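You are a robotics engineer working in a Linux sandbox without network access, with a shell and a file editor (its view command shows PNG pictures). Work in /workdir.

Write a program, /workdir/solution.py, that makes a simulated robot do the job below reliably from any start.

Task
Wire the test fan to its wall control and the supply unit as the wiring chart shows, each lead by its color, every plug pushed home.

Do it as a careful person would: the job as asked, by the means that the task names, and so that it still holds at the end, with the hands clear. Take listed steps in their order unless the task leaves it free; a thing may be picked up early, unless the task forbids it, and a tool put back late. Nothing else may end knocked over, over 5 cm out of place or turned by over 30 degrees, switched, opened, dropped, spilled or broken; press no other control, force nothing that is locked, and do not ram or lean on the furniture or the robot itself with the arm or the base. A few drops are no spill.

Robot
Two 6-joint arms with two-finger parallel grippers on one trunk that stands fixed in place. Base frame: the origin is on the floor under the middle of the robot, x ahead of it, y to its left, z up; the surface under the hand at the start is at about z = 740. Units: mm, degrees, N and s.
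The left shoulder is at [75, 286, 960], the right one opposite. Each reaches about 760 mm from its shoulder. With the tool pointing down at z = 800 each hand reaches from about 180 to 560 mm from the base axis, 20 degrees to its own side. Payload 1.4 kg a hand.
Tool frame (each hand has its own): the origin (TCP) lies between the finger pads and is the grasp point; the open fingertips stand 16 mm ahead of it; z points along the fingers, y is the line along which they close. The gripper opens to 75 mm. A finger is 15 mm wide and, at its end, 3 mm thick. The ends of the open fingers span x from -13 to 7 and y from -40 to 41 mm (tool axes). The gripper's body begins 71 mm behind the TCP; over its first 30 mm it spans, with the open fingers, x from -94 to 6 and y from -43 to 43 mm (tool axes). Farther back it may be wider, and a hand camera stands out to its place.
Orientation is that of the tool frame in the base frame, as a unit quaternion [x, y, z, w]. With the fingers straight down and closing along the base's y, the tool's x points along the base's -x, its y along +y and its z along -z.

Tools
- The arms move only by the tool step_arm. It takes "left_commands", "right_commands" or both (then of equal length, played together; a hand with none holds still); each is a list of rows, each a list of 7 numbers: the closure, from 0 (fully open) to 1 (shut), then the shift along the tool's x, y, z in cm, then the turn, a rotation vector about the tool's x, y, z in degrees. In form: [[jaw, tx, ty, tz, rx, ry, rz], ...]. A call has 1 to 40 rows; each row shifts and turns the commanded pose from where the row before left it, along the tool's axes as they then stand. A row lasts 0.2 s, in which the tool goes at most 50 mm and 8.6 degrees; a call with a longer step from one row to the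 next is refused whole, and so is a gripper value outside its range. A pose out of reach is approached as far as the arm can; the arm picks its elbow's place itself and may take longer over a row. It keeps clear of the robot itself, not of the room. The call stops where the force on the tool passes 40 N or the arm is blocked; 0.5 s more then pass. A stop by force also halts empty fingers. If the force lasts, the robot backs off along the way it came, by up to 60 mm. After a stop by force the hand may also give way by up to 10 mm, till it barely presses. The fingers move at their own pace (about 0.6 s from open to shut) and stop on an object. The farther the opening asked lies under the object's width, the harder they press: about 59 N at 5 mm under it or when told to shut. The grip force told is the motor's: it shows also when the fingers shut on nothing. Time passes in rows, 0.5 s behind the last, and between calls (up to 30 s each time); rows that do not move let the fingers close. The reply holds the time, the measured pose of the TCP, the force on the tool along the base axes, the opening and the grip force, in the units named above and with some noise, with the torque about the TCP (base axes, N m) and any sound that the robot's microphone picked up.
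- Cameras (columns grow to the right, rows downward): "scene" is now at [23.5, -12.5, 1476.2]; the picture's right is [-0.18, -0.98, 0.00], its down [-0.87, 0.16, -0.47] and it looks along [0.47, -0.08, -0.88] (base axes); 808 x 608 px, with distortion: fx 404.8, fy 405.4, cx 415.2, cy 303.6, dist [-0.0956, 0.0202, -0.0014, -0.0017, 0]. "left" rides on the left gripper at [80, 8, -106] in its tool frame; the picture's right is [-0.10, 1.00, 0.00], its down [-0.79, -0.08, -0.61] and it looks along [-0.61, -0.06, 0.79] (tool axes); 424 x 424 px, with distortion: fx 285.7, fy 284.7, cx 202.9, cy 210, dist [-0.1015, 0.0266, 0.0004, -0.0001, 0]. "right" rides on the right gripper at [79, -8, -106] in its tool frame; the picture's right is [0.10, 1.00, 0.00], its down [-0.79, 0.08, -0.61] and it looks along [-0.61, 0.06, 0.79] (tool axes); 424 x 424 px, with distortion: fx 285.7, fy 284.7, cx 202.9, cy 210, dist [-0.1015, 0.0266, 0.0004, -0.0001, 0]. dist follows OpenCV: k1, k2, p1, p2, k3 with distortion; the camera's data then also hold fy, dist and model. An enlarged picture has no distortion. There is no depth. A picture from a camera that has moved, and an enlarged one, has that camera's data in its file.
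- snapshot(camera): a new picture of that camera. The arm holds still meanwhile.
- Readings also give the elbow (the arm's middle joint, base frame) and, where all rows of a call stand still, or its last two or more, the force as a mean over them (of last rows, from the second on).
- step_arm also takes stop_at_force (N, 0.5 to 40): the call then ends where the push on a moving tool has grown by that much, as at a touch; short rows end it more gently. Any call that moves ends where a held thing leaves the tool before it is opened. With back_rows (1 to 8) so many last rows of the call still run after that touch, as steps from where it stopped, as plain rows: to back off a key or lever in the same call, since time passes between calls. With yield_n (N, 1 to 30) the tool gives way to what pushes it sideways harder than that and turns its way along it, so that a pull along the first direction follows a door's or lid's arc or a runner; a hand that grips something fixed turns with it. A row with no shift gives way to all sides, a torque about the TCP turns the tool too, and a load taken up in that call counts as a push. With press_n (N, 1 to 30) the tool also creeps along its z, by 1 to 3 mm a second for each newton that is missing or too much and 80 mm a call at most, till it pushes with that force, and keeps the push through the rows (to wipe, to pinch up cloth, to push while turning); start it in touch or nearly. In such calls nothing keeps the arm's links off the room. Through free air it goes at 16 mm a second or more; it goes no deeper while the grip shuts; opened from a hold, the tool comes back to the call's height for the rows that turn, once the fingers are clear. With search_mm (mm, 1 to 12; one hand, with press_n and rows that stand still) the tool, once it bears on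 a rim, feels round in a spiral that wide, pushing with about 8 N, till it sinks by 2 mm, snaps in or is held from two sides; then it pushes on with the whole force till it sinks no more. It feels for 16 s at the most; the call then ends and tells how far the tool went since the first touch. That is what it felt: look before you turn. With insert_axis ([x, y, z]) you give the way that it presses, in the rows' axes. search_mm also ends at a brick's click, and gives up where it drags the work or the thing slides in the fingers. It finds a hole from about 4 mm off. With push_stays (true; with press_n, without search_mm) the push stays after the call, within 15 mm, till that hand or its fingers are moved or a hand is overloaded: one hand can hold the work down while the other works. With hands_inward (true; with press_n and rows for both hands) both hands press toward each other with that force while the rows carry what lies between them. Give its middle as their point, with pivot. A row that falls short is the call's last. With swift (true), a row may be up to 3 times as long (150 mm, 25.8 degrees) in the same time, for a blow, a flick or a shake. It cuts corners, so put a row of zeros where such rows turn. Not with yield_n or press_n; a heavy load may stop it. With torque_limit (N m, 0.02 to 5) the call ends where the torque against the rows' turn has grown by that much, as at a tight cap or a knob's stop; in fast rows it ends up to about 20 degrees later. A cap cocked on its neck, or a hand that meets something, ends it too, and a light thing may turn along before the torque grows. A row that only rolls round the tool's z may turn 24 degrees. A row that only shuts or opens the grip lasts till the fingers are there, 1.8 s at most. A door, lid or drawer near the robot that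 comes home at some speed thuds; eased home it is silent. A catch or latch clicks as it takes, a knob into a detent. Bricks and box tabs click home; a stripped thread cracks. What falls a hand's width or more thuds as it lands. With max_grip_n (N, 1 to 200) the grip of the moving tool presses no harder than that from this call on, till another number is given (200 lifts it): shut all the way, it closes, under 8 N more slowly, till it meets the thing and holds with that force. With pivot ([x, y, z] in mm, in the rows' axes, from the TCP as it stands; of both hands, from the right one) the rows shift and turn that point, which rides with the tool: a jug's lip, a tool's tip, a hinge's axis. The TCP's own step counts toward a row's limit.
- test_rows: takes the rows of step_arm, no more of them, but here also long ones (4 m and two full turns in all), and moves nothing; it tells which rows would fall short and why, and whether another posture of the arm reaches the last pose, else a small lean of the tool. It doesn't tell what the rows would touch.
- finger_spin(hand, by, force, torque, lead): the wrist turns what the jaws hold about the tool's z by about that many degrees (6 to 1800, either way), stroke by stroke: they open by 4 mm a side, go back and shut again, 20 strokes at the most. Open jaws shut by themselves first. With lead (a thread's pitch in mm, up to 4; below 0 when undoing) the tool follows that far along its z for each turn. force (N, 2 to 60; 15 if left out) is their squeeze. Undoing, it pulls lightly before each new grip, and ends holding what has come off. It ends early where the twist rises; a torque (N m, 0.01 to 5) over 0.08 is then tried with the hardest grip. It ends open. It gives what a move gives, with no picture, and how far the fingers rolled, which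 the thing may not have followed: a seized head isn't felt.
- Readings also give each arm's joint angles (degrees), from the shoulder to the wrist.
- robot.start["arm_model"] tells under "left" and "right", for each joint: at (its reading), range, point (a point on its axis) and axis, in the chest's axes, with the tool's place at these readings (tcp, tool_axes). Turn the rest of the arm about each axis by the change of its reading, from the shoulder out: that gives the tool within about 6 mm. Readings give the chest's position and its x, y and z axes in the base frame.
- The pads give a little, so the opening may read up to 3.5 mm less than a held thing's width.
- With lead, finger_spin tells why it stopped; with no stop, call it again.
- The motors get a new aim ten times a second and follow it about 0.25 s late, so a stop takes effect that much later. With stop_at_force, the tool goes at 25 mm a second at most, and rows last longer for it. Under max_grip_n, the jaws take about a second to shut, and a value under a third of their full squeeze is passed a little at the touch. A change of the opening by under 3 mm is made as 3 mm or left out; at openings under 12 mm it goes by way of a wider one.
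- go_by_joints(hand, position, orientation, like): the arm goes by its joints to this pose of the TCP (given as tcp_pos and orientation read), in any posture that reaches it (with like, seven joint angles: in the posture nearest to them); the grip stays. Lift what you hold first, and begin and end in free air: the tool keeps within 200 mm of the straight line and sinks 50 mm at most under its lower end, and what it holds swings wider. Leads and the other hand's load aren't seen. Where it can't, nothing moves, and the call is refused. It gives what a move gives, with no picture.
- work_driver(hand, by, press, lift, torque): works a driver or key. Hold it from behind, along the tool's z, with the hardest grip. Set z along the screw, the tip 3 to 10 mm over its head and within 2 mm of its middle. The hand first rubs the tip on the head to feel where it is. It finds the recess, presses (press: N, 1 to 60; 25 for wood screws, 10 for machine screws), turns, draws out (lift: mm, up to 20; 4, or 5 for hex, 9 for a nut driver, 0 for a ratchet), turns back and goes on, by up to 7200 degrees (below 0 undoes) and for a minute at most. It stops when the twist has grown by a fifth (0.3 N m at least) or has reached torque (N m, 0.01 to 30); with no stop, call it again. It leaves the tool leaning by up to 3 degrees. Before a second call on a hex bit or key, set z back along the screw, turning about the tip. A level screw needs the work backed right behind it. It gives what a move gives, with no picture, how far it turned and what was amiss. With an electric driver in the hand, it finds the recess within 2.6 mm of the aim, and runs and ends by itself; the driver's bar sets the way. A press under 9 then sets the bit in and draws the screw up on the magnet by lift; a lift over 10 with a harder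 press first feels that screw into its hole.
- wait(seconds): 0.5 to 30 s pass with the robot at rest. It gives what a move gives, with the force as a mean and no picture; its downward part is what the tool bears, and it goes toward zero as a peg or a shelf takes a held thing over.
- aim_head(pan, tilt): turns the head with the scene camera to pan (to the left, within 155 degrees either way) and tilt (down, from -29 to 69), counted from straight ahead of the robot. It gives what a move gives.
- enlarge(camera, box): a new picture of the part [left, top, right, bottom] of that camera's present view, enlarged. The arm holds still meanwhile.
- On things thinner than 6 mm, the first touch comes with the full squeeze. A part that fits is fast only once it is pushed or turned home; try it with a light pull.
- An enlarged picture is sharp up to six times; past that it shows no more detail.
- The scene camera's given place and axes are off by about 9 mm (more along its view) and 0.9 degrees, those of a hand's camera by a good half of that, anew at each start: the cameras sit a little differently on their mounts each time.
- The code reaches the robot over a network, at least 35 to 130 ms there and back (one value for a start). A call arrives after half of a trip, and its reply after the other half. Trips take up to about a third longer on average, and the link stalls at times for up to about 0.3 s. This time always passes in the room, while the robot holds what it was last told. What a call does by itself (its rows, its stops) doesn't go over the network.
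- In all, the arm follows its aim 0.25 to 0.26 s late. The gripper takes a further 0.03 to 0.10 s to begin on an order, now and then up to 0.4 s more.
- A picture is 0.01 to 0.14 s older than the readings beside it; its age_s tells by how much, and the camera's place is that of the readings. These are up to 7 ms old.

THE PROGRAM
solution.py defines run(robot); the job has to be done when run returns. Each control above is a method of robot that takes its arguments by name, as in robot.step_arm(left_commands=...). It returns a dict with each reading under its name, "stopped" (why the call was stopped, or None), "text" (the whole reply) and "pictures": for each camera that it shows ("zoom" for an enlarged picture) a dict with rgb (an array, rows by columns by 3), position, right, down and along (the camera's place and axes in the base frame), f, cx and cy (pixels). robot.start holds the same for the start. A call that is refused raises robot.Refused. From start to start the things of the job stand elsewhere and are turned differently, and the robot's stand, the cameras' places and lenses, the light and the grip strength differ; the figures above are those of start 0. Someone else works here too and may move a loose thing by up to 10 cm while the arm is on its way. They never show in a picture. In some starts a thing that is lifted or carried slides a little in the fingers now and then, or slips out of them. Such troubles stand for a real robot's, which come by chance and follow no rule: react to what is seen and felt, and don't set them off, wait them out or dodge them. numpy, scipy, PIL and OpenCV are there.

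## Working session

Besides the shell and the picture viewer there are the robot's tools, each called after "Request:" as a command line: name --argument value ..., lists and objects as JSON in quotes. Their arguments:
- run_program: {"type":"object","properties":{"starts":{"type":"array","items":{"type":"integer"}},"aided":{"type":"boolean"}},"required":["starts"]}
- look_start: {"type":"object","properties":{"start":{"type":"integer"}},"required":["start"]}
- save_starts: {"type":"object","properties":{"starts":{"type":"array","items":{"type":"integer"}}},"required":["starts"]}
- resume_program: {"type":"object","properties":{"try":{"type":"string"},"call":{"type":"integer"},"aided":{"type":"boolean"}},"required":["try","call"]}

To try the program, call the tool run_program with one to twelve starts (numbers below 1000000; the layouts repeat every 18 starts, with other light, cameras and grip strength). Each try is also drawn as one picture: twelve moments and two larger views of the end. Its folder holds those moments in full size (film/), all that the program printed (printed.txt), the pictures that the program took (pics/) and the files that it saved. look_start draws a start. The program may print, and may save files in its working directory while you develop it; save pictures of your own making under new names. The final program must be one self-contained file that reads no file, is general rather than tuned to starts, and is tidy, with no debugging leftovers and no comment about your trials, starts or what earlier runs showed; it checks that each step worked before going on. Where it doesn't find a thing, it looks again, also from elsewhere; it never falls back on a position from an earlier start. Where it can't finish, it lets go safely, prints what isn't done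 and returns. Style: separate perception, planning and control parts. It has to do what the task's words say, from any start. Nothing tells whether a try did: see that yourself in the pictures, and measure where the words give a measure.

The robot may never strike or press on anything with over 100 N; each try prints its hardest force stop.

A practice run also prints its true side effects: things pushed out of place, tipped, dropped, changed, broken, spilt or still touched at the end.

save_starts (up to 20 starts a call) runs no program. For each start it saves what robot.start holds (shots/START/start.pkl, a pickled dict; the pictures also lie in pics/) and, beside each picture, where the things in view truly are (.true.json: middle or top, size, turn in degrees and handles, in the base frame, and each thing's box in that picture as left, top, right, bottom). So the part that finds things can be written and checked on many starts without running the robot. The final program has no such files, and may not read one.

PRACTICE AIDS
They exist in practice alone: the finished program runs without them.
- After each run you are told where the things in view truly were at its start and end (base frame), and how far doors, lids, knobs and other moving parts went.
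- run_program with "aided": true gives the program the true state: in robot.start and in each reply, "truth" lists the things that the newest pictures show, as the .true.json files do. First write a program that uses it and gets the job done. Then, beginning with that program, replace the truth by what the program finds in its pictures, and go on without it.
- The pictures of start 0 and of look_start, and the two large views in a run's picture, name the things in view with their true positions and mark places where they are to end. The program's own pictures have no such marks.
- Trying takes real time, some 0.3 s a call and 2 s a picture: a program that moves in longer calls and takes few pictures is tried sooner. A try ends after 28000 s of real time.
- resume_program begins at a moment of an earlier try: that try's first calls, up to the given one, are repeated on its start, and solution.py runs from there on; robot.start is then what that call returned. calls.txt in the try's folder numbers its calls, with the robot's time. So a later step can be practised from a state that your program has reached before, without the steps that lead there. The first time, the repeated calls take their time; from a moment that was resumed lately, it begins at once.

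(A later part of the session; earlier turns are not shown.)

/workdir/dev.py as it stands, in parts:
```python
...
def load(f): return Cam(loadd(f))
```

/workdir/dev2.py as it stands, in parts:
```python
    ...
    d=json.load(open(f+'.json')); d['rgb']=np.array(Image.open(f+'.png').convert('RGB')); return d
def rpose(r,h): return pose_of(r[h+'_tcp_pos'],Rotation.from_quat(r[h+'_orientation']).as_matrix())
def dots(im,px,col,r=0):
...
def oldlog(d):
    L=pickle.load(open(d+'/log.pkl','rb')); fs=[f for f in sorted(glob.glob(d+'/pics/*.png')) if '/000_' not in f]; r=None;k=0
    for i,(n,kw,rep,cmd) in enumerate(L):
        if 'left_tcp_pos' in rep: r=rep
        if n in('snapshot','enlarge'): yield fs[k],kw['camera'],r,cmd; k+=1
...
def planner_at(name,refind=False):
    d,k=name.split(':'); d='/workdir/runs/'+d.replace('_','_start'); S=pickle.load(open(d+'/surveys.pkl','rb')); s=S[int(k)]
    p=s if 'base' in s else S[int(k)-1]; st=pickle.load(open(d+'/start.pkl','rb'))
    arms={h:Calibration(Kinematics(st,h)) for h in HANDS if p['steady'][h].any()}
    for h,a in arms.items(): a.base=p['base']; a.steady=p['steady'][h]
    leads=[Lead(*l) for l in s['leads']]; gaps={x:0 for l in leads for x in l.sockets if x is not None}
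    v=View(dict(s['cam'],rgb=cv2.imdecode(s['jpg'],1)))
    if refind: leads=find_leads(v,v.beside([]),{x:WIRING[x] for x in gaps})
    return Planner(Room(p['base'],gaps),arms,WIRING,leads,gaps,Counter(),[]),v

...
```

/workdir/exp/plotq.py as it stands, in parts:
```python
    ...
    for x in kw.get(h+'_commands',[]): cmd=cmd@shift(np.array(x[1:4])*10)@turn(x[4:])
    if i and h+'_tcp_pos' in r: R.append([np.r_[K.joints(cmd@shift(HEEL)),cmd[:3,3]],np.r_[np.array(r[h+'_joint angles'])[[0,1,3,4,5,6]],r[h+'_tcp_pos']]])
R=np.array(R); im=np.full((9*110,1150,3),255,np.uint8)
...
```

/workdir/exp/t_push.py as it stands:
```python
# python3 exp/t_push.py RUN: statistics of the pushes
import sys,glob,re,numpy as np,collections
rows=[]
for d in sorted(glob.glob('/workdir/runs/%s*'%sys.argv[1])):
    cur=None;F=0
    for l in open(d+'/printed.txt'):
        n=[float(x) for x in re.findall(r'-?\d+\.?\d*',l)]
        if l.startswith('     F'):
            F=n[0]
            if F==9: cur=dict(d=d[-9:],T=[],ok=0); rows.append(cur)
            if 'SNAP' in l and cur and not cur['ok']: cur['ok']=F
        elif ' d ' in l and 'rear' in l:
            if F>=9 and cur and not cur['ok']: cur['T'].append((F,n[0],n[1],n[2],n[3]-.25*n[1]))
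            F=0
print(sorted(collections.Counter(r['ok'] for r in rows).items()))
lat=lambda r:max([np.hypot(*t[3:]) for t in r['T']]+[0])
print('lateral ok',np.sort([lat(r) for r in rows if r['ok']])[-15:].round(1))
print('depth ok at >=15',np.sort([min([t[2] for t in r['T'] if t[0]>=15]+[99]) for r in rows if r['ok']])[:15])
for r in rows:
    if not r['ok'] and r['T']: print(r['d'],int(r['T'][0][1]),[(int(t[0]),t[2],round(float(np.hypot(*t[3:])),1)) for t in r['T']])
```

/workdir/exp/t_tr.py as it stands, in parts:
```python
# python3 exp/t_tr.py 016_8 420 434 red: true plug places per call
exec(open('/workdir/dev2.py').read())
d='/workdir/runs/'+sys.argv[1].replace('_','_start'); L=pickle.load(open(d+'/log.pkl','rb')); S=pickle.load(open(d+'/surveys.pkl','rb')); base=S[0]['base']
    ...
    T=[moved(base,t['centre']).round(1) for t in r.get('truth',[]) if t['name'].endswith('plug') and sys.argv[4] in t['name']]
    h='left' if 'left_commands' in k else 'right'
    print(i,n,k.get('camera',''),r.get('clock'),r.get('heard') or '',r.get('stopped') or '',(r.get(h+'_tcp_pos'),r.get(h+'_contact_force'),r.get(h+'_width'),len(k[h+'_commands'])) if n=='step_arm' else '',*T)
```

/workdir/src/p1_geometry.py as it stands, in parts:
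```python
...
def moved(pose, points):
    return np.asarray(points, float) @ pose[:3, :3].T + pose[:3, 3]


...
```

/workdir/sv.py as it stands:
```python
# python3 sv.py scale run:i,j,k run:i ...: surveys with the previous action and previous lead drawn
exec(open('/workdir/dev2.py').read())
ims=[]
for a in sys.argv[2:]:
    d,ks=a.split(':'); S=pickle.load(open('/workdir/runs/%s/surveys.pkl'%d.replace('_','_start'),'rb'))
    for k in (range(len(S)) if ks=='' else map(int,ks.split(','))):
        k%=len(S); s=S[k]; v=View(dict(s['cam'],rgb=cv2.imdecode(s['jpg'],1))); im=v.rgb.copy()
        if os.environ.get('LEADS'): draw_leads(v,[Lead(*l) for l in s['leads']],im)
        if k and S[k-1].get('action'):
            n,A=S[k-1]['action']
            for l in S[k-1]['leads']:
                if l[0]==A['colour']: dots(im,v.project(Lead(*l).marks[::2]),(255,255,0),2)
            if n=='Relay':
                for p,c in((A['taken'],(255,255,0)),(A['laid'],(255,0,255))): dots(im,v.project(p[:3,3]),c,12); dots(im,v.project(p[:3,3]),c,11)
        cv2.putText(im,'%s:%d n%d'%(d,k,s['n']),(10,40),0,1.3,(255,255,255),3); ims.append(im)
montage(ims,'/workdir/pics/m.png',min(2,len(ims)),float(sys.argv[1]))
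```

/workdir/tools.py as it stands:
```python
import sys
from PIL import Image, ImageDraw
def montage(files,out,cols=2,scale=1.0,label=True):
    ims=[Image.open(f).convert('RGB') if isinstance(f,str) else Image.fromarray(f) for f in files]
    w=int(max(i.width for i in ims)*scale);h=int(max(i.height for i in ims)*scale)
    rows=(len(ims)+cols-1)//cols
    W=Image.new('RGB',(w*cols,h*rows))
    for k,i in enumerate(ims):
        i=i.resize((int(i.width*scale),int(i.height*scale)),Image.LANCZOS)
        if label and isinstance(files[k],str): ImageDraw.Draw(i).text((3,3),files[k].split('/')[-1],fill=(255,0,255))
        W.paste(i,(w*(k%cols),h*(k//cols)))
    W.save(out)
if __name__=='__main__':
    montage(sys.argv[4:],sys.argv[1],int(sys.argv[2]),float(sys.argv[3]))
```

Request:
run_program --starts '[36,37,39,40,42,43,46,50,51,52,55,58]' --aided true

```text
start 36: the program ran to its end; ended at 994 s after 1055 calls; force stops 3, the hardest at 40 N; side effects: none; picture: runs/017_start36/film.png
truly, at the start (base frame, mm): green test lead middle [273.0, -79.0, 742.0]; green lead plug middle [279.0, 252.0, 746.0], turned -179.0 degrees; green lead plug middle [270.0, -410.0, 746.0], turned -176.0 degrees; white test lead middle [352.0, -181.0, 742.0]; white lead plug middle [319.0, 108.0, 746.0], turned -6.0 degrees; white lead plug middle [391.0, -469.0, 746.0], turned -171.0 degrees; red test lead middle [342.0, -12.0, 743.0]; red lead plug middle [344.0, 227.0, 746.0], turned 2.0 degrees; red lead plug middle [280.0, -238.0, 746.0], turned 149.0 degrees; black test lead middle [402.0, -228.0, 743.0]; black lead plug middle [395.0, -28.0, 746.0], turned -16.0 degrees; black lead plug middle [427.0, -427.0, 746.0], turned -1.0 degrees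; blue test lead middle [412.0, -52.0, 744.0]; blue lead plug middle [434.0, 142.0, 746.0], turned -174.0 degrees; blue lead plug middle [311.0, -217.0, 746.0], turned -29.0 degrees; wiring chart middle [698.0, -150.0, 873.0], turned -89.0 degrees
truly, at the end (base frame, mm): green test lead middle [357.0, -99.0, 758.0]; green lead plug middle [483.0, 135.0, 785.0], turned -93.0 degrees; green lead plug middle [483.0, -334.0, 785.0], turned 88.0 degrees; white test lead middle [358.0, -91.0, 758.0]; white lead plug middle [482.0, 95.0, 785.0], turned 130.0 degrees; white lead plug middle [483.0, -255.0, 785.0], turned -88.0 degrees; red test lead middle [371.0, -168.0, 764.0]; red lead plug middle [483.0, -75.0, 785.0], turned 90.0 degrees; red lead plug middle [483.0, -295.0, 785.0], turned 90.0 degrees; black test lead middle [398.0, -35.0, 765.0]; black lead plug middle [483.0, 55.0, 785.0], turned -118.0 degrees; black lead plug middle [482.0, -35.0, 785.0], turned -88.0 degrees; blue test lead middle [399.0, -116.0, 770.0]; blue lead plug middle [483.0, -115.0, 785.0], turned 90.0 degrees; blue lead plug middle [483.0, -214.0, 785.0], turned 89.0 degrees

start 37: the program ran to its end; ended at 912 s after 932 calls; force stops 1, the hardest at 40 N; side effects: none; picture: runs/017_start37/film.png
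truly, at the start (base frame, mm): green test lead middle [292.0, -128.0, 742.0]; green lead plug middle [264.0, 202.0, 746.0], turned -173.0 degrees; green lead plug middle [320.0, -458.0, 746.0], turned -170.0 degrees; white test lead middle [338.0, -72.0, 742.0]; white lead plug middle [314.0, 218.0, 746.0], turned -24.0 degrees; white lead plug middle [365.0, -362.0, 746.0], turned -168.0 degrees; red test lead middle [361.0, 69.0, 743.0]; red lead plug middle [449.0, 284.0, 746.0], turned 175.0 degrees; red lead plug middle [194.0, -78.0, 717.0], turned 9.0 degrees; black test lead middle [366.0, -203.0, 746.0]; black lead plug middle [256.0, -35.0, 752.0], turned -175.0 degrees; black lead plug middle [480.0, -369.0, 746.0], turned 34.0 degrees; blue test lead middle [435.0, -24.0, 744.0]; blue lead plug middle [365.0, 163.0, 746.0], turned -159.0 degrees; blue lead plug middle [463.0, -221.0, 746.0], turned 1.0 degrees; wiring chart middle [672.0, -12.0, 873.0], turned -91.0 degrees
truly, at the end (base frame, mm): green test lead middle [360.0, -51.0, 758.0]; green lead plug middle [483.0, 185.0, 785.0], turned -92.0 degrees; green lead plug middle [483.0, -284.0, 785.0], turned 88.0 degrees; white test lead middle [360.0, -32.0, 757.0]; white lead plug middle [483.0, 145.0, 785.0], turned -92.0 degrees; white lead plug middle [483.0, -205.0, 785.0], turned -91.0 degrees; red test lead middle [414.0, -140.0, 769.0]; red lead plug middle [483.0, -245.0, 785.0], turned 90.0 degrees; red lead plug middle [483.0, -25.0, 785.0], turned -90.0 degrees; black test lead middle [402.0, 9.0, 767.0]; black lead plug middle [482.0, 105.0, 785.0], turned 91.0 degrees; black lead plug middle [483.0, 15.0, 785.0], turned 88.0 degrees; blue test lead middle [401.0, -120.0,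 763.0]; blue lead plug middle [483.0, -65.0, 785.0], turned -96.0 degrees; blue lead plug middle [483.0, -165.0, 785.0], turned -91.0 degrees

start 39: the program ran to its end; ended at 1018 s after 1047 calls; force stops 1, the hardest at 40 N; side effects: none; picture: runs/017_start39/film.png
truly, at the start (base frame, mm): green test lead middle [324.0, 12.0, 742.0]; green lead plug middle [264.0, 333.0, 746.0], turned -171.0 degrees; green lead plug middle [388.0, -309.0, 746.0], turned -167.0 degrees; white test lead middle [317.0, 52.0, 743.0]; white lead plug middle [318.0, 342.0, 746.0], turned -180.0 degrees; white lead plug middle [303.0, -238.0, 746.0], turned -2.0 degrees; red test lead middle [358.0, 78.0, 743.0]; red lead plug middle [354.0, 316.0, 746.0], turned 179.0 degrees; red lead plug middle [335.0, -159.0, 746.0], turned -7.0 degrees; black test lead middle [427.0, -25.0, 743.0]; black lead plug middle [388.0, 172.0, 746.0], turned 6.0 degrees; black lead plug middle [467.0, -222.0, 746.0], turned 5.0 degrees; blue test lead middle [457.0, 81.0, 743.0]; blue lead plug middle [427.0, 279.0, 746.0], turned -164.0 degrees; blue lead plug middle [486.0, -118.0, 746.0], turned 2.0 degrees; wiring chart middle [680.0, 141.0, 873.0], turned -96.0 degrees
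truly, at the end (base frame, mm): green test lead middle [361.0, 44.0, 757.0]; green lead plug middle [483.0, 285.0, 785.0], turned 90.0 degrees; green lead plug middle [483.0, -185.0, 785.0], turned 89.0 degrees; white test lead middle [358.0, 72.0, 761.0]; white lead plug middle [483.0, 245.0, 785.0], turned 90.0 degrees; white lead plug middle [483.0, -105.0, 785.0], turned -80.0 degrees; red test lead middle [366.0, -42.0, 761.0]; red lead plug middle [483.0, 75.0, 785.0], turned 90.0 degrees; red lead plug middle [483.0, -145.0, 785.0], turned -87.0 degrees; black test lead middle [429.0, 126.0, 786.0]; black lead plug middle [483.0, 205.0, 785.0], turned -90.0 degrees; black lead plug middle [483.0, 115.0, 785.0], turned 90.0 degrees; blue test lead middle [383.0, -9.0, 766.0]; blue lead plug middle [483.0, -65.0, 785.0], turned 90.0 degrees; blue lead plug middle [483.0, 35.0, 785.0], turned 90.0 degrees

start 40: the program ran to its end; ended at 1372 s after 1504 calls; force stops 0; side effects: none; picture: runs/017_start40/film.png
truly, at the start (base frame, mm): green test lead middle [376.0, -298.0, 742.0]; green lead plug middle [623.0, -77.0, 746.0], turned -49.0 degrees; white test lead middle [457.0, -198.0, 744.0]; white lead plug middle [684.0, -18.0, 746.0], turned 127.0 degrees; white lead plug middle [218.0, -361.0, 746.0], turned -53.0 degrees; red test lead middle [358.0, -235.0, 745.0]; red lead plug middle [545.0, -87.0, 746.0], turned -61.0 degrees; red lead plug middle [206.0, -419.0, 746.0], turned 143.0 degrees; black test lead middle [360.0, -379.0, 743.0]; black lead plug middle [537.0, -288.0, 746.0], turned -67.0 degrees; black lead plug middle [201.0, -499.0, 746.0], turned 126.0 degrees; blue test lead middle [501.0, -285.0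, 743.0]; blue lead plug middle [643.0, -145.0, 746.0], turned 143.0 degrees; blue lead plug middle [369.0, -434.0, 746.0], turned -147.0 degrees
truly, at the end (base frame, mm): green test lead middle [378.0, -232.0, 749.0]; green lead plug middle [649.0, -175.0, 785.0], turned -139.0 degrees; green lead plug middle [231.0, -479.0, 746.0], turned 12.0 degrees; white test lead middle [408.0, -242.0, 762.0]; white lead plug middle [621.0, -204.0, 785.0], turned 114.0 degrees; white lead plug middle [373.0, -451.0, 785.0], turned -135.0 degrees; red test lead middle [340.0, -318.0, 764.0]; red lead plug middle [501.0, -324.0, 785.0], turned 36.0 degrees; red lead plug middle [345.0, -479.0, 785.0], turned 47.0 degrees; black test lead middle [474.0, -205.0, 765.0]; black lead plug middle [592.0, -232.0, 785.0], turned 45.0 degrees; black lead plug middle [529.0, -296.0, 785.0], turned -134.0 degrees; blue test lead middle [360.0, -312.0, 765.0]; blue lead plug middle [472.0, -352.0, 785.0], turned 48.0 degrees; blue lead plug middle [402.0, -423.0, 785.0], turned 44.0 degrees

start 42: the program ran to its end; ended at 974 s after 958 calls; force stops 0; side effects: none; picture: runs/017_start42/film.png
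truly, at the start (base frame, mm): green test lead middle [328.0, -42.0, 742.0]; green lead plug middle [283.0, 286.0, 746.0], turned -170.0 degrees; green lead plug middle [372.0, -370.0, 746.0], turned -169.0 degrees; white test lead middle [420.0, 36.0, 743.0]; white lead plug middle [389.0, 321.0, 746.0], turned 1.0 degrees; white lead plug middle [476.0, -247.0, 746.0], turned -179.0 degrees; red test lead middle [382.0, 18.0, 744.0]; red lead plug middle [354.0, 250.0, 746.0], turned -1.0 degrees; red lead plug middle [484.0, -193.0, 747.0], turned -174.0 degrees; black test lead middle [449.0, -26.0, 743.0]; black lead plug middle [479.0, 171.0, 746.0], turned -3.0 degrees; black lead plug middle [415.0, -221.0, 746.0], turned -7.0 degrees; blue test lead middle [433.0, 183.0, 745.0]; blue lead plug middle [471.0, 379.0, 746.0], turned 174.0 degrees; blue lead plug middle [352.0, 1.0, 746.0], turned -26.0 degrees
truly, at the end (base frame, mm): green test lead middle [359.0, 44.0, 758.0]; green lead plug middle [483.0, 285.0, 785.0], turned 91.0 degrees; green lead plug middle [483.0, -185.0, 785.0], turned 90.0 degrees; white test lead middle [380.0, 52.0, 759.0]; white lead plug middle [483.0, 245.0, 785.0], turned 90.0 degrees; white lead plug middle [483.0, -105.0, 785.0], turned 89.0 degrees; red test lead middle [396.0, 5.0, 764.0]; red lead plug middle [483.0, 75.0, 785.0], turned -91.0 degrees; red lead plug middle [483.0, -145.0, 785.0], turned 90.0 degrees; black test lead middle [390.0, 158.0, 782.0]; black lead plug middle [483.0, 205.0, 785.0], turned 90.0 degrees; black lead plug middle [483.0, 115.0, 785.0], turned 90.0 degrees; blue test lead middle [376.0, -15.0, 766.0]; blue lead plug middle [483.0, 35.0, 785.0], turned 92.0 degrees; blue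 lead plug middle [483.0, -65.0, 785.0], turned 90.0 degrees

start 43: the program ran to its end; ended at 956 s after 1010 calls; force stops 1, the hardest at 40 N; side effects: none; picture: runs/017_start43/film.png
truly, at the start (base frame, mm): green test lead middle [335.0, -99.0, 742.0]; green lead plug middle [272.0, 224.0, 746.0], turned -167.0 degrees; green lead plug middle [406.0, -420.0, 746.0], turned -164.0 degrees; white test lead middle [359.0, -73.0, 743.0]; white lead plug middle [386.0, 214.0, 746.0], turned 173.0 degrees; white lead plug middle [311.0, -357.0, 746.0], turned -10.0 degrees; red test lead middle [333.0, 2.0, 744.0]; red lead plug middle [306.0, 239.0, 746.0], turned 15.0 degrees; red lead plug middle [353.0, -234.0, 746.0], turned -180.0 degrees; black test lead middle [402.0, -124.0, 746.0]; black lead plug middle [443.0, 70.0, 746.0], turned 175.0 degrees; black lead plug middle [308.0, -299.0, 746.0], turned -34.0 degrees; blue test lead middle [433.0, -99.0, 745.0]; blue lead plug middle [413.0, 100.0, 746.0], turned 4.0 degrees; blue lead plug middle [458.0, -299.0, 746.0], turned -172.0 degrees; wiring chart middle [697.0, 33.0, 873.0], turned -90.0 degrees
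truly, at the end (base frame, mm): green test lead middle [360.0, -52.0, 757.0]; green lead plug middle [483.0, 185.0, 785.0], turned -92.0 degrees; green lead plug middle [482.0, -285.0, 785.0], turned 88.0 degrees; white test lead middle [381.0, -41.0, 767.0]; white lead plug middle [483.0, 145.0, 785.0], turned -89.0 degrees; white lead plug middle [483.0, -205.0, 785.0], turned -90.0 degrees; red test lead middle [371.0, -137.0, 763.0]; red lead plug middle [483.0, -25.0, 785.0], turned 85.0 degrees; red lead plug middle [483.0, -245.0, 785.0], turned 90.0 degrees; black test lead middle [400.0, 14.0, 769.0]; black lead plug middle [483.0, 105.0, 785.0], turned 91.0 degrees; black lead plug middle [483.0, 15.0, 785.0], turned 91.0 degrees; blue test lead middle [418.0, -130.0, 763.0]; blue lead plug middle [483.0, -65.0, 785.0], turned 90.0 degrees; blue lead plug middle [483.0, -165.0, 785.0], turned -89.0 degrees

start 46: the program ran to its end; ended at 1047 s after 1147 calls; force stops 0; side effects: none; picture: runs/017_start46/film.png
truly, at the start (base frame, mm): green test lead middle [355.0, 46.0, 742.0]; green lead plug middle [382.0, 376.0, 746.0], turned 177.0 degrees; green lead plug middle [328.0, -284.0, 746.0], turned -177.0 degrees; white test lead middle [405.0, -109.0, 743.0]; white lead plug middle [351.0, 175.0, 746.0], turned -180.0 degrees; white lead plug middle [452.0, -394.0, 746.0], turned 3.0 degrees; red test lead middle [432.0, 10.0, 743.0]; red lead plug middle [439.0, 249.0, 746.0], turned -12.0 degrees; red lead plug middle [385.0, -223.0, 746.0], turned 159.0 degrees; black test lead middle [497.0, -72.0, 743.0]; black lead plug middle [514.0, 129.0, 746.0], turned -10.0 degrees; black lead plug middle [480.0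, -272.0, 746.0], turned -10.0 degrees; blue test lead middle [490.0, 96.0, 743.0]; blue lead plug middle [521.0, 295.0, 746.0], turned 179.0 degrees; blue lead plug middle [457.0, -102.0, 746.0], turned -16.0 degrees; wiring chart middle [722.0, -70.0, 873.0], turned -90.0 degrees
truly, at the end (base frame, mm): green test lead middle [409.0, -2.0, 757.0]; green lead plug middle [533.0, 235.0, 785.0], turned 91.0 degrees; green lead plug middle [533.0, -235.0, 785.0], turned 90.0 degrees; white test lead middle [420.0, -8.0, 769.0]; white lead plug middle [533.0, 195.0, 785.0], turned 125.0 degrees; white lead plug middle [533.0, -155.0, 785.0], turned -90.0 degrees; red test lead middle [420.0, -75.0, 761.0]; red lead plug middle [533.0, 25.0, 785.0], turned -91.0 degrees; red lead plug middle [533.0, -195.0, 785.0], turned -89.0 degrees; black test lead middle [430.0, 102.0, 764.0]; black lead plug middle [533.0, 155.0, 785.0], turned -92.0 degrees; black lead plug middle [533.0, 65.0, 785.0], turned 90.0 degrees; blue test lead middle [446.0, -97.0, 766.0]; blue lead plug middle [533.0, -115.0, 785.0], turned 90.0 degrees; blue lead plug middle [533.0, -15.0, 785.0], turned 90.0 degrees

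start 50: the program ran to its end; ended at 862 s after 888 calls; force stops 0; side effects: none; picture: runs/017_start50/film.png
truly, at the start (base frame, mm): green test lead middle [332.0, 56.0, 742.0]; green lead plug middle [326.0, 387.0, 746.0], turned -173.0 degrees; green lead plug middle [341.0, -274.0, 746.0], turned 177.0 degrees; white test lead middle [359.0, 39.0, 744.0]; white lead plug middle [424.0, 322.0, 746.0], turned 175.0 degrees; white lead plug middle [300.0, -242.0, 746.0], turned -1.0 degrees; red test lead middle [300.0, 79.0, 743.0]; red lead plug middle [295.0, 319.0, 746.0], turned -80.0 degrees; red lead plug middle [291.0, -162.0, 746.0], turned -164.0 degrees; black test lead middle [398.0, 3.0, 743.0]; black lead plug middle [350.0, 197.0, 746.0], turned 6.0 degrees; black lead plug middle [430.0, -195.0, 746.0], turned 3.0 degrees; blue test lead middle [395.0, 15.0, 744.0]; blue lead plug middle [427.0, 212.0, 746.0], turned 177.0 degrees; blue lead plug middle [352.0, -182.0, 746.0], turned -8.0 degrees; wiring chart middle [638.0, 44.0, 873.0], turned -94.0 degrees
truly, at the end (base frame, mm): green test lead middle [319.0, 55.0, 756.0]; green lead plug middle [433.0, 285.0, 785.0], turned 90.0 degrees; green lead plug middle [433.0, -185.0, 785.0], turned -89.0 degrees; white test lead middle [312.0, 58.0, 760.0]; white lead plug middle [433.0, 245.0, 785.0], turned 90.0 degrees; white lead plug middle [433.0, -105.0, 785.0], turned 87.0 degrees; red test lead middle [344.0, 14.0, 769.0]; red lead plug middle [433.0, 75.0, 785.0], turned -90.0 degrees; red lead plug middle [433.0, -145.0, 785.0], turned 87.0 degrees; black test lead middle [334.0, 141.0, 763.0]; black lead plug middle [433.0, 205.0, 785.0], turned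 -91.0 degrees; black lead plug middle [433.0, 115.0, 785.0], turned -36.0 degrees; blue test lead middle [332.0, -5.0, 763.0]; blue lead plug middle [432.0, 35.0, 785.0], turned -89.0 degrees; blue lead plug middle [433.0, -65.0, 785.0], turned -90.0 degrees

start 51: the program ran to its end; ended at 832 s after 836 calls; force stops 0; side effects: none; picture: runs/017_start51/film.png
truly, at the start (base frame, mm): green test lead middle [338.0, -42.0, 742.0]; green lead plug middle [400.0, 282.0, 746.0], turned 170.0 degrees; green lead plug middle [274.0, -366.0, 746.0], turned 176.0 degrees; white test lead middle [308.0, 6.0, 743.0]; white lead plug middle [353.0, 290.0, 746.0], turned 178.0 degrees; white lead plug middle [326.0, -270.0, 746.0], turned 40.0 degrees; red test lead middle [418.0, -37.0, 745.0]; red lead plug middle [333.0, 184.0, 747.0], turned -149.0 degrees; red lead plug middle [461.0, -274.0, 746.0], turned 10.0 degrees; black test lead middle [393.0, -92.0, 743.0]; black lead plug middle [374.0, 108.0, 746.0], turned 4.0 degrees; black lead plug middle [415.0, -292.0, 746.0], turned -174.0 degrees; blue test lead middle [477.0, 104.0, 743.0]; blue lead plug middle [508.0, 302.0, 746.0], turned -163.0 degrees; blue lead plug middle [453.0, -96.0, 746.0], turned -128.0 degrees; wiring chart middle [677.0, -83.0, 873.0], turned -83.0 degrees
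truly, at the end (base frame, mm): green test lead middle [359.0, -46.0, 758.0]; green lead plug middle [483.0, 185.0, 785.0], turned 90.0 degrees; green lead plug middle [483.0, -284.0, 785.0], turned 89.0 degrees; white test lead middle [358.0, -32.0, 760.0]; white lead plug middle [483.0, 145.0, 785.0], turned -90.0 degrees; white lead plug middle [483.0, -205.0, 785.0], turned -89.0 degrees; red test lead middle [383.0, -107.0, 760.0]; red lead plug middle [483.0, -25.0, 785.0], turned 89.0 degrees; red lead plug middle [483.0, -245.0, 785.0], turned 91.0 degrees; black test lead middle [397.0, 15.0, 767.0]; black lead plug middle [483.0, 105.0, 785.0], turned 91.0 degrees; black lead plug middle [483.0, 15.0, 785.0], turned -88.0 degrees; blue test lead middle [378.0, -108.0, 761.0]; blue lead plug middle [483.0, -65.0, 785.0], turned -93.0 degrees; blue lead plug middle [483.0, -165.0, 785.0], turned -87.0 degrees

start 52: the program ran to its end; ended at 968 s after 921 calls; force stops 0; side effects: none; picture: runs/017_start52/film.png
truly, at the start (base frame, mm): green test lead middle [355.0, 8.0, 742.0]; green lead plug middle [310.0, 336.0, 746.0], turned -170.0 degrees; green lead plug middle [400.0, -320.0, 746.0], turned -169.0 degrees; white test lead middle [396.0, -45.0, 742.0]; white lead plug middle [355.0, 243.0, 746.0], turned -151.0 degrees; white lead plug middle [438.0, -333.0, 746.0], turned -169.0 degrees; red test lead middle [446.0, -21.0, 743.0]; red lead plug middle [400.0, 215.0, 746.0], turned 6.0 degrees; red lead plug middle [493.0, -258.0, 746.0], turned -158.0 degrees; black test lead middle [494.0, -88.0, 743.0]; black lead plug middle [433.0, 104.0, 746.0], turned 10.0 degrees; black lead plug middle [555.0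, -279.0, 746.0], turned 15.0 degrees; blue test lead middle [499.0, 161.0, 743.0]; blue lead plug middle [480.0, 360.0, 746.0], turned -156.0 degrees; blue lead plug middle [574.0, -17.0, 749.0], turned -66.0 degrees
truly, at the end (base frame, mm): green test lead middle [408.0, 42.0, 759.0]; green lead plug middle [533.0, 285.0, 785.0], turned 91.0 degrees; green lead plug middle [533.0, -185.0, 785.0], turned 89.0 degrees; white test lead middle [418.0, 44.0, 761.0]; white lead plug middle [532.0, 245.0, 785.0], turned 92.0 degrees; white lead plug middle [533.0, -105.0, 785.0], turned -89.0 degrees; red test lead middle [417.0, -24.0, 762.0]; red lead plug middle [533.0, 75.0, 785.0], turned -95.0 degrees; red lead plug middle [533.0, -145.0, 785.0], turned -90.0 degrees; black test lead middle [427.0, 149.0, 765.0]; black lead plug middle [533.0, 205.0, 785.0], turned 89.0 degrees; black lead plug middle [533.0, 115.0, 785.0], turned 89.0 degrees; blue test lead middle [425.0, -13.0, 768.0]; blue lead plug middle [533.0, 35.0, 785.0], turned -94.0 degrees; blue lead plug middle [533.0, -65.0, 785.0], turned 90.0 degrees

start 55: the program ran to its end; ended at 1502 s after 1458 calls; force stops 2, the hardest at 40 N; side effects: none; picture: runs/017_start55/film.png
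truly, at the start (base frame, mm): green test lead middle [292.0, -128.0, 742.0]; green lead plug middle [264.0, 201.0, 746.0], turned -173.0 degrees; green lead plug middle [320.0, -458.0, 746.0], turned -170.0 degrees; white test lead middle [338.0, -72.0, 742.0]; white lead plug middle [315.0, 218.0, 746.0], turned -24.0 degrees; white lead plug middle [364.0, -362.0, 746.0], turned -168.0 degrees; red test lead middle [361.0, 69.0, 743.0]; red lead plug middle [449.0, 284.0, 746.0], turned 175.0 degrees; red lead plug middle [193.0, -78.0, 717.0], turned 9.0 degrees; black test lead middle [366.0, -203.0, 746.0]; black lead plug middle [256.0, -35.0, 752.0], turned -175.0 degrees; black lead plug middle [479.0, -369.0, 746.0], turned 34.0 degrees; blue test lead middle [435.0, -24.0, 744.0]; blue lead plug middle [365.0, 163.0, 746.0], turned -159.0 degrees; blue lead plug middle [462.0, -221.0, 746.0], turned 1.0 degrees; wiring chart middle [672.0, -13.0, 873.0], turned -91.0 degrees
truly, at the end (base frame, mm): green test lead middle [370.0, -71.0, 758.0]; green lead plug middle [483.0, 185.0, 785.0], turned -90.0 degrees; green lead plug middle [483.0, -285.0, 785.0], turned -91.0 degrees; white test lead middle [391.0, -57.0, 769.0]; white lead plug middle [483.0, 145.0, 785.0], turned -92.0 degrees; white lead plug middle [482.0, -205.0, 785.0], turned -90.0 degrees; red test lead middle [449.0, -207.0, 819.0]; red lead plug middle [483.0, -245.0, 785.0], turned -134.0 degrees; red lead plug middle [436.0, -282.0, 757.0], turned 23.0 degrees; black test lead middle [400.0, 14.0, 763.0]; black lead plug middle [483.0, 105.0, 785.0], turned 91.0 degrees; black lead plug middle [483.0, 15.0, 785.0], turned 88.0 degrees; blue test lead middle [383.0, -129.0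, 777.0]; blue lead plug middle [482.0, -65.0, 785.0], turned 90.0 degrees; blue lead plug middle [483.0, -165.0, 785.0], turned -90.0 degrees

start 58: the program ran to its end; ended at 1347 s after 1373 calls; force stops 1, the hardest at 40 N; side effects: none; picture: runs/017_start58/film.png
truly, at the start (base frame, mm): green test lead middle [376.0, -298.0, 742.0]; green lead plug middle [623.0, -77.0, 746.0], turned -49.0 degrees; white test lead middle [457.0, -198.0, 744.0]; white lead plug middle [684.0, -18.0, 746.0], turned 127.0 degrees; white lead plug middle [218.0, -361.0, 746.0], turned -53.0 degrees; red test lead middle [358.0, -235.0, 745.0]; red lead plug middle [545.0, -87.0, 746.0], turned -61.0 degrees; red lead plug middle [206.0, -419.0, 746.0], turned 143.0 degrees; black test lead middle [360.0, -379.0, 743.0]; black lead plug middle [537.0, -288.0, 746.0], turned -67.0 degrees; black lead plug middle [201.0, -499.0, 746.0], turned 126.0 degrees; blue test lead middle [501.0, -285.0, 743.0]; blue lead plug middle [643.0, -145.0, 746.0], turned 143.0 degrees; blue lead plug middle [369.0, -434.0, 746.0], turned -147.0 degrees; wiring chart middle [693.0, -452.0, 873.0], turned -149.0 degrees
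truly, at the end (base frame, mm): green test lead middle [398.0, -280.0, 756.0]; green lead plug middle [649.0, -175.0, 785.0], turned -136.0 degrees; green lead plug middle [317.0, -508.0, 785.0], turned 45.0 degrees; white test lead middle [403.0, -269.0, 758.0]; white lead plug middle [621.0, -204.0, 785.0], turned -135.0 degrees; white lead plug middle [373.0, -451.0, 785.0], turned -135.0 degrees; red test lead middle [350.0, -311.0, 759.0]; red lead plug middle [501.0, -324.0, 785.0], turned 45.0 degrees; red lead plug middle [345.0, -479.0, 785.0], turned 45.0 degrees; black test lead middle [524.0, -175.0, 764.0]; black lead plug middle [529.0, -295.0, 785.0], turned -136.0 degrees; black lead plug middle [592.0, -232.0, 785.0], turned 37.0 degrees; blue test lead middle [363.0, -308.0, 769.0]; blue lead plug middle [472.0, -352.0, 785.0], turned -138.0 degrees; blue lead plug middle [402.0, -423.0, 785.0], turned 44.0 degrees
```

```bash
cd /workdir; python3 sm.py 017; python3 exp/t_push.py 017
```

```text
## 017_start36 | 0/29 r2 20N 22N ok | 1/91 r3 22N ok | 2/154 l5 <left force on the tool passed its limit at 40 N (the reading> NOT 15.3 | 3/238 l6 <fingers didn't close on the blue plug alone> | 4/259 ~r-blue | 5/290 l5 24N ok | 6/355 r6 <pin isn't in the hole> <right force on the tool passed its limit at 40 N (the readin> NOT 9.4 | 7/481 [red:418p?{6: 3.5}]Hr6 26N ok | 8/520 [red:398p?]~r-red <fingers missed the red lead> | 9/544 [red:398p?]~r-red | 10/576 r8 15N 20N ok | 11/636 r4 <fingers don't get down beside the red plug> | 12/676 r4 <right force on the tool passed its limit at 40 N (the readin> NOT 6.4 | 13/758 [{4: 0.5}]Hl4 15N 20N ok | 14/790 r1 24N ok | 15/854 r7 20N 22N ok | 16/914 r0 18N 22N ok | 17/985 r9 20N 22N ok <All ten plugs are home>
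## 017_start37 | 0/31 [red:406p?]~l-red | 1/63 [red:418p?]~l-red | 2/95 [red:358p?]~l-red | 3/127 [red:326p?]l8 22N ok | 4/197 [red:282S?]r3 20N 22N ok | 5/258 [red:282S?]r2 22N ok | 6/326 [red:351S?]~l-blue | 7/359 [red:351S?]r5 12N 17N ok | 8/431 [red:351S?]l6 18N 22N ok | 9/499 [red:384S?]~r-red <fingertips don't meet the bench> | 10/535 r4 22N ok | 11/610 r1 12N 17N ok | 12/667 r7 <pin isn't in the hole> <right force on the tool passed its limit at 40 N (the readin> NOT 9.0 | 13/784 [{7: 0.5}]Hl7 9N 14N ok | 14/812 r0 12N 17N ok | 15/869 r9 12N 17N ok <All ten plugs are home>
## 017_start39 | 0/31 r2 12N 17N ok | 1/88 l3 18N 22N ok | 2/149 ~l-blue | 3/182 l5 18N 22N ok | 4/240 l6 18N 22N ok | 5/311 l8 12N 17N ok | 6/367 ~l-red | 7/402 r4 <fingers don't get down beside the red plug> | 8/443 r4 <fingers don't get down beside the red plug> | 9/490 ~r-red | 10/522 r4 <right out of reach> <While laying a plug down: the right out of reach> <While lifting the hand: the right out of reach> | 11/554 ~l-red | 12/586 l7 12N 17N ok | 13/658 l1 18N 22N ok | 14/722 l4 <no plug shows between the fingers> | 15/762 r9 15N 20N ok | 16/836 ~l-green | 17/869 l0 12N 17N ok | 18/924 ~l-red | 19/954 l4 20N <left force on the tool passed its limit at 40 N (the reading> ok <All ten plugs are home>
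## 017_start40 | 0/22 ~r-black | 1/55 r3 15N 20N ok | 2/120 r2 20N 22N ok | 3/190 ~r-blue | 4/223 r5 20N 22N ok | 5/292 r6 20N 22N ok | 6/360 r4 18N 22N ok | 7/427 [white:541p?]~r-red | 8/460 r8 24N ok | 9/539 ~r-white <UNSEEN> | 10/554 ~r-white | 11/588 r1 18N 22N ok | 12/664 ~r-white | 13/699 r7 20N 22N ok | 14/764 r9 <right out of reach> <While laying a plug down: the right out of reach> | 15/791 ~r-green | 16/825 r0 15N 20N ok | 17/894 ~r-green | 18/932 r9 <right out of reach> <While laying a plug down: the right out of reach> | 19/962 ~r-green | 20/994 [green:588S?]~r-green | 21/1030 r9 <right out of reach> <While laying a plug down: the right out of reach> | 22/1067 ~r-green | 23/1106 r9 <right out of reach> <While laying a plug down: the right out of reach> | 24/1141 ~r-green | 25/1182 ~r-green | 26/1220 r9 <right out of reach> <While laying a plug down: the right out of reach> | 27/1256 ~r-green | 28/1295 r9 <right out of reach> <While laying a plug down: the right out of reach> | 29/1330 ~r-green | 30/1366 [green:588S?]~r-green | 31/1403 r9 <right out of reach> <While laying a plug down: the right out of reach> | 32/1437 ~r-green | 33/1475 r9 <right out of reach> <While laying a plug down: the right out of reach>
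## 017_start42 | 0/31 ~l-black | 1/62 l3 15N 20N ok | 2/134 ~l-black <fingers missed the black lead> | 3/154 ~l-black <fingers missed the black lead> | 4/174 ~l-black | 5/206 l2 18N 22N ok | 6/274 ~l-blue | 7/307 l5 12N 17N ok | 8/364 l6 18N 22N ok | 9/448 ~l-red | 10/480 l4 18N 22N ok | 11/540 ~r-red | 12/572 l8 20N 22N ok | 13/638 l1 12N 17N ok | 14/705 ~r-white | 15/738 l7 18N 22N ok | 16/816 r9 18N 22N ok | 17/900 l0 12N 17N ok <All ten plugs are home>
## 017_start43 | 0/31 r2 24N ok | 1/107 l3 15N 20N ok | 2/176 r6 18N 22N ok | 3/236 r5 18N 22N ok | 4/302 ~r-red | 5/337 [white:539p?]l8 15N 20N ok | 6/394 r4 <fingers don't get down beside the red plug> | 7/434 r4 <fingers don't get down beside the red plug> | 8/471 [white:539p?]~l-red | 9/503 r4 20N 22N ok | 10/572 r1 12N 17N ok | 11/629 ~l-white <UNSEEN> | 12/644 ~r-white | 13/677 l7 <left force on the tool passed its limit at 40 N (the reading> NOT -1.4 | 14/749 ~r-white <UNSEEN> | 15/764 ~r-white | 16/797 r0 18N 22N ok | 17/868 r9 24N ok | 18/936 r7 15N 20N ok <All ten plugs are home>
## 017_start46 | 0/31 ~l-black | 1/63 r2 15N 20N ok | 2/120 l3 20N 22N ok | 3/189 ~l-blue | 4/221 l5 12N 17N ok | 5/281 l6 24N ok | 6/351 ~l-red | 7/383 l4 12N 17N ok | 8/437 ~r-red | 9/469 l8 15N 20N ok | 10/556 r7 15N 20N ok | 11/613 r1 <fingers don't get down beside the white plug> | 12/654 r1 <fingers don't get down beside the white plug> | 13/693 r1 <pin doesn't find the hole> <pin isn't in the hole> <white plug doesn't go into its socket> | 14/885 ~l-white | 15/919 l1 20N 22N ok | 16/979 ~r-green | 17/1012 l0 18N 22N ok | 18/1076 r9 20N 22N ok <All ten plugs are home>
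## 017_start50 | 0/31 r2 15N 20N ok | 1/96 ~l-black | 2/129 r3 15N 20N ok | 3/185 ~l-blue | 4/226 ~l-blue | 5/257 r5 22N ok | 6/330 l6 18N 22N ok | 7/402 l4 18N 22N ok | 8/468 ~r-red | 9/500 [red:209S?]~l-red <left out of reach> | 10/536 l8 15N 20N ok | 11/597 l7 12N 17N ok | 12/654 l1 18N 22N ok | 13/728 l9 NOT 12.0 | 14/794 [{9: 0.5}]Hr9 NOT 13.6 | 15/831 l0 15N 20N ok <All ten plugs are home>
## 017_start51 | 0/31 r3 9N 14N ok | 1/90 r2 <fingers don't get down beside the black plug> | 2/131 [black:346S?]~l-black | 3/162 r2 12N 17N ok | 4/219 ~l-blue | 5/252 ~r-blue | 6/284 l5 18N 22N ok | 7/352 l6 18N 22N ok | 8/417 r4 15N 20N ok | 9/474 ~r-red | 10/506 r8 18N 22N ok | 11/566 l7 18N 22N ok | 12/648 r1 15N 20N ok | 13/703 l0 20N 22N ok | 14/765 r9 18N 22N ok <All ten plugs are home>
## 017_start52 | 0/31 ~r-black | 1/64 r3 15N 20N ok | 2/122 l2 NOT 12.2 | 3/192 [{2: 0.5}]Hr2 NOT 0.6 | 4/232 ~l-blue | 5/263 l5 18N 22N ok | 6/328 l6 22N ok | 7/399 r8 18N 22N ok | 8/459 ~l-red | 9/489 r4 15N 20N ok | 10/544 r7 NOT 14.4 | 11/609 [{7: 0.5}]Hl7 NOT 14.6 | 12/648 ~l-white | 13/678 l1 22N ok | 14/749 r9 18N 22N ok | 15/819 ~l-green | 16/851 l0 18N 22N ok <All ten plugs are home>
## 017_start55 | 0/32 [red:406p?]~l-red | 1/65 [red:418p?]~l-red | 2/99 [red:334p?]~l-red | 3/133 [red:302p?]l8 22N ok | 4/198 [red:273S?]r3 18N 22N ok | 5/265 [red:286S?]r2 26N ok | 6/339 [red:358S?]l6 18N 22N ok | 7/400 [red:363S?]r5 <right arm was blocked> NOT 3.8 | 8/491 [red:357S?]~r-blue <fingers missed the blue lead> | 9/515 [red:357S?]~l-blue <fingertips don't meet the bench> | 10/550 [red:357S?]~l-blue | 11/584 [red:357S?]l5 <no plug shows between the fingers> | 12/605 [red:357S?]~l-red | 13/634 [red:404S?]~l-red | 14/663 [red:420S?]~r-blue | 15/695 [red:418S?]~r-red | 16/728 [red:418S? blue:241S?]~r-blue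 | 17/756 [red:418S?]r1 18N 22N ok | 18/817 [red:418S?]r7 <right force on the tool passed its limit at 40 N (the readin> NOT 6.5 | 19/897 [red:418S?{7: 9.5}]Hl7 26N ok | 20/938 [red:418S?]~r-red | 21/971 ~r-green | 22/1002 ~r-green | 23/1032 r9 <right force on the tool passed its limit at 40 N (the readin> | 24/1054 l0 12N 17N ok | 25/1110 r9 15N 20N ok | 26/1167 ~r-blue | 27/1195 ~r-red | 28/1229 [blue:216S? no-red]~r-blue | 29/1260 [red:123S?]~r-blue | 30/1293 [red:86S?]~r-blue | 31/1325 [red:93S?]r5 <fingers don't get down beside the blue plug> | 32/1366 [red:98S?]r5 22N ok
## 017_start58 | 0/22 ~r-black | 1/54 [red:442p?]r3 18N 22N ok | 2/113 ~r-black | 3/144 r2 18N 22N ok | 4/212 ~r-blue | 5/244 ~r-blue | 6/274 r5 15N 20N ok | 7/343 r6 20N 22N ok | 8/407 ~r-red | 9/437 r4 20N 22N ok | 10/506 r8 15N 20N ok | 11/564 ~r-white <UNSEEN> | 12/579 ~r-white | 13/606 ~r-white | 14/636 r1 20N 22N ok | 15/709 ~r-white <UNSEEN> | 16/724 ~r-white <UNSEEN> | 17/739 ~r-green | 18/772 r0 22N ok | 19/850 r9 <right out of reach> <While laying a plug down: the right out of reach> | 20/893 [white:468S?]r9 <right out of reach> <While laying a plug down: the right out of reach> | 21/933 ~r-green | 22/969 r9 <right force on the tool passed its limit at 40 N (the readin> | 23/1004 ~r-white | 24/1035 ~r-green | 25/1066 r7 18N 22N ok | 26/1131 ~r-green | 27/1168 r9 <right out of reach> <While laying a plug down: the right out of reach> | 28/1205 ~r-green | 29/1241 r9 <right out of reach> <While laying a plug down: the right out of reach> | 30/1277 ~r-green | 31/1314 r9 15N 20N ok <All ten plugs are home>
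[(0, 17), (9.0, 2), (12.0, 17), (15.0, 24), (18.0, 35), (20.0, 18), (22.0, 10), (24.0, 6), (26.0, 3)]
lateral ok [1.4 1.4 1.4 1.4 1.5 1.5 1.5 1.6 1.6 1.8 1.8 1.9 2.4 3.4 4.1]
depth ok at >=15 [6.2 6.5 6.6 7.  7.1 7.1 7.4 7.4 7.6 7.6 7.7 7.7 7.7 7.8 8. ]
7_start36 216 [(9, 12.1, 1.5), (12, 12.2, 1.2), (15, 14.4, 2.6), (18, 26.4, 5.5)]
7_start36 411 [(9, 4.5, 2.8), (12, 4.6, 2.7), (15, 4.7, 2.9)]
7_start36 451 [(9, 7.8, 0.4), (12, 8.9, 0.4), (15, 9.4, 0.3), (18, 9.7, 0.4), (20, 10.0, 0.4), (22, 11.0, 0.7), (24, 10.6, 0.4), (26, 10.9, 0.6)]
7_start36 723 [(9, 8.5, 2.5), (12, 9.0, 2.6), (15, 9.6, 2.5), (18, 10.6, 2.8), (20, 11.1, 2.9), (22, 10.9, 2.8), (24, 11.3, 2.9), (26, 11.6, 2.9), (28, 12.2, 3.0)]
7_start37 712 [(9, 0.3, 2.1), (12, 0.3, 2.3), (15, 0.0, 2.2)]
7_start37 754 [(9, 5.3, 0.8), (12, 5.2, 0.8), (15, 5.6, 0.7), (18, 6.2, 0.8), (20, 6.8, 0.9), (22, 6.9, 0.8), (24, 7.1, 0.8), (26, 9.4, 0.6)]
7_start43 716 [(9, 7.6, 4.9), (12, 7.9, 4.2), (15, 8.1, 4.0), (18, 8.2, 3.9), (20, 9.0, 5.3), (22, 9.0, 5.3), (24, 9.3, 5.7), (26, 9.0, 5.8)]
7_start46 815 [(9, 4.8, 3.5), (12, 5.0, 3.5), (15, 5.1, 3.6)]
7_start46 853 [(9, 10.3, 8.1), (12, 25.4, 16.7), (15, 31.0, 14.5), (18, 31.0, 13.7), (20, 30.8, 13.2), (22, 31.0, 13.0)]
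7_start50 770 [(9, 10.0, 0.5), (12, 11.0, 0.5), (15, 13.6, 0.6), (18, 15.0, 0.6), (20, 15.0, 0.6), (22, 15.1, 0.6)]
7_start50 807 [(9, 13.2, 0.9), (12, 13.5, 1.0), (15, 13.5, 1.0), (18, 13.8, 0.9), (20, 13.8, 0.9), (22, 13.8, 0.9)]
7_start52 168 [(9, 5.4, 2.1), (12, 8.1, 1.1), (15, 8.9, 1.0), (18, 10.0, 0.9), (20, 13.5, 1.1), (22, 14.6, 1.2)]
7_start52 205 [(9, 13.7, 0.8), (12, 13.8, 0.8), (15, 13.8, 0.7), (18, 13.9, 0.7), (20, 13.9, 0.8), (22, 14.1, 0.7)]
7_start52 585 [(9, 8.5, 1.4), (12, 8.7, 1.6), (15, 8.3, 1.5), (18, 8.6, 1.4), (20, 14.7, 0.5), (22, 15.7, 0.8)]
7_start52 624 [(9, 13.8, 1.0), (12, 13.8, 1.1), (15, 13.8, 1.0), (18, 14.1, 0.9), (20, 14.0, 0.9), (22, 13.9, 0.9)]
7_start55 452 [(9, 4.9, 2.8), (12, 4.8, 2.7), (15, 4.8, 2.8), (18, 5.0, 2.8), (20, 5.0, 2.8), (22, 4.9, 2.8), (24, 4.9, 2.7), (26, 4.9, 2.7), (28, 5.0, 2.6), (30, 5.0, 2.7), (32, 5.1, 2.6)]
7_start55 860 [(9, 5.9, 2.0), (12, 6.7, 2.1), (15, 8.2, 1.9), (18, 8.4, 2.0), (20, 8.2, 2.0), (22, 8.6, 1.9), (24, 8.7, 2.0), (26, 8.8, 2.1), (28, 8.6, 1.9), (30, 8.8, 2.0)]
```

```bash
cd /workdir && cat > exp/t_reach.py <<'EOF'
# python3 exp/t_reach.py RUN: what was out of reach
exec(open('/workdir/dev2.py').read())
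for d in sorted(glob.glob('/workdir/runs/%s*'%sys.argv[1].replace('_','_start')),key=lambda d:int(d.split('start')[1])):
    L=pickle.load(open(d+'/log.pkl','rb')); P=open(d+'/printed.txt').read().split('\n'); base=pickle.load(open(d+'/surveys.pkl','rb'))[0]['base']
    for i,(n,k,r,_) in enumerate(L):
        if r and n=='step_arm' and 'out of reach' in r['text']:
            h='left' if 'left_commands' in k else 'right'
            act=[l for l in P if l.startswith('==') and int(l.split()[1])<=i][-1]
            t=[l for l in r['text'].split('\n') if 'out of reach' in l][0]
            print(os.path.basename(d)[-2:],i,act[3:],'rows',len(k[h+'_commands']),moved(base,r[h+'_tcp_pos']).round(),np.round(r[h+'_joint angles']),'\n     ',t[t.index('out of reach')-20:][:200].replace('out of reach, approached as far as the arm can',''))
EOF
python3 exp/t_reach.py 017 | head -44
```

```text
39 541 522 t541 PlugIn right red ->4 roll 10 from [-205. -168.] 54 rows 5 [-232. -171.   67.] [ 65.  28.   0. 120. -10.  96.  11.] 
       degrees)
39 542 522 t541 PlugIn right red ->4 roll 10 from [-205. -168.] 54 rows 3 [-232. -171.   67.] [ 65.  28.   0. 120. -10.  96.  11.] 
       degrees)
39 544 522 t541 PlugIn right red ->4 roll 10 from [-205. -168.] 54 rows 4 [-233. -172.   67.] [ 65.  28.   0. 120.  -9.  96.  11.] 
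       degrees)
40 779 764 t699 PlugIn right green ->9 roll -20 from [-137. -622.] -95 rows 8 [ -80. -473.   90.] [-20.  -4.   0. 156.  -7. 122.  10.] 
       degrees)
40 780 764 t699 PlugIn right green ->9 roll -20 from [-137. -622.] -95 rows 3 [ -80. -473.   90.] [-20.  -4.   0. 156.  -7. 122.  10.] 
       degrees)
40 947 932 t856 PlugIn right green ->9 roll -20 from [-104. -538.] -53 rows 8 [ -77. -474.   90.] [-20.  -3.   0. 155.  -7. 122.  10.] 
       degrees)
40 949 932 t856 PlugIn right green ->9 roll -20 from [-104. -538.] -53 rows 5 [-107. -472.  101.] [-17. -13.   0. 159.   1. 123.  16.] 
       degrees)
40 1048 1030 t954 PlugIn right green ->9 roll -20 from [-154. -478.] -54 rows 7 [ -79. -472.   89.] [-20.  -3.   0. 156.  -6. 122.  10.] 
       degrees)
40 1049 1030 t954 PlugIn right green ->9 roll -20 from [-154. -478.] -54 rows 3 [ -86. -472.   91.] [-19.  -5.   0. 156.  -5. 122.  10.] 
       degrees)
40 1121 1106 t1020 PlugIn right green ->9 roll -20 from [ -94. -561.] -60 rows 8 [ -81. -472.   91.] [-19.  -4.   0. 156.  -6. 122.  10.] 
       degrees)
40 1123 1106 t1020 PlugIn right green ->9 roll -20 from [ -94. -561.] -60 rows 5 [-112. -470.  100.] [-16. -14.   0. 159.   3. 124.  19.] 
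       degrees)
40 1235 1220 t1118 PlugIn right green ->9 roll -20 from [ -45. -546.] -49 rows 8 [ -79. -472.   90.] [-19.  -3.   0. 156.  -7. 122.  10.] 
       degrees)
40 1237 1220 t1118 PlugIn right green ->9 roll -20 from [ -45. -546.] -49 rows 5 [-104. -472.  101.] [-17. -12.   0. 159.   1. 124.  14.] 
       degrees)
40 1310 1295 t1181 PlugIn right green ->9 roll -20 from [ -73. -551.] -50 rows 8 [ -80. -474.   91.] [-20.  -4.   0. 156.  -6. 122.  10.] 
       degrees)
40 1312 1295 t1181 PlugIn right green ->9 roll -20 from [ -73. -551.] -50 rows 5 [-110. -472.  101.] [-17. -14.   0. 159.   3. 124.  18.] 
       degrees)
40 1418 1403 t1278 PlugIn right green ->9 roll -20 from [-149. -468.] -41 rows 8 [ -82. -472.   92.] [-19.  -5.   0. 156.  -6. 122.  10.] 
       degrees)
40 1419 1403 t1278 PlugIn right green ->9 roll -20 from [-149. -468.] -41 rows 3 [ -82. -471.   92.] [-19.  -5.   0. 156.  -6. 122.  10.] 
       degrees)
40 1492 1475 t1340 PlugIn right green ->9 roll -20 from [ -77. -544.] -44 rows 8 [ -80. -473.   93.] [-20.  -5.   0. 156.  -7. 122.   9.] 
       degrees)
40 1494 1475 t1340 PlugIn right green ->9 roll -20 from [ -77. -544.] -44 rows 5 [-109. -473.  103.] [-16. -14.   0. 159.   2. 124.  16.] 
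       degrees)
50 525 500 t515 Relay left red at [-185. -205.] op 17 lean [-15. -12.] by [ 94. 119.] yaw 125 rows 2 [ -69. -123.   24.] [ 12.  25.   0. 133.   1.  71.   0.] 
      0 degrees)
58 874 850 t858 PlugIn right green ->9 roll -20 from [-108. -581.] -97 rows 8 [ -83. -455.   97.] [-19.  -7.   0. 156.  -4. 123.  11.] 
       degrees)
58 876 850 t858 PlugIn right green ->9 roll -20 from [-108. -581.] -97 rows 5 [-114. -454.  102.] [-16. -16.   0. 160.   5. 124.  21.] 
       degrees)
```

```bash
cd /workdir && sleep 45; LEADS=1 python3 sv.py 0.45 017_55:1,2,3,4,7,8,12,15,20,27,28,33
```

```text
(no output)
```

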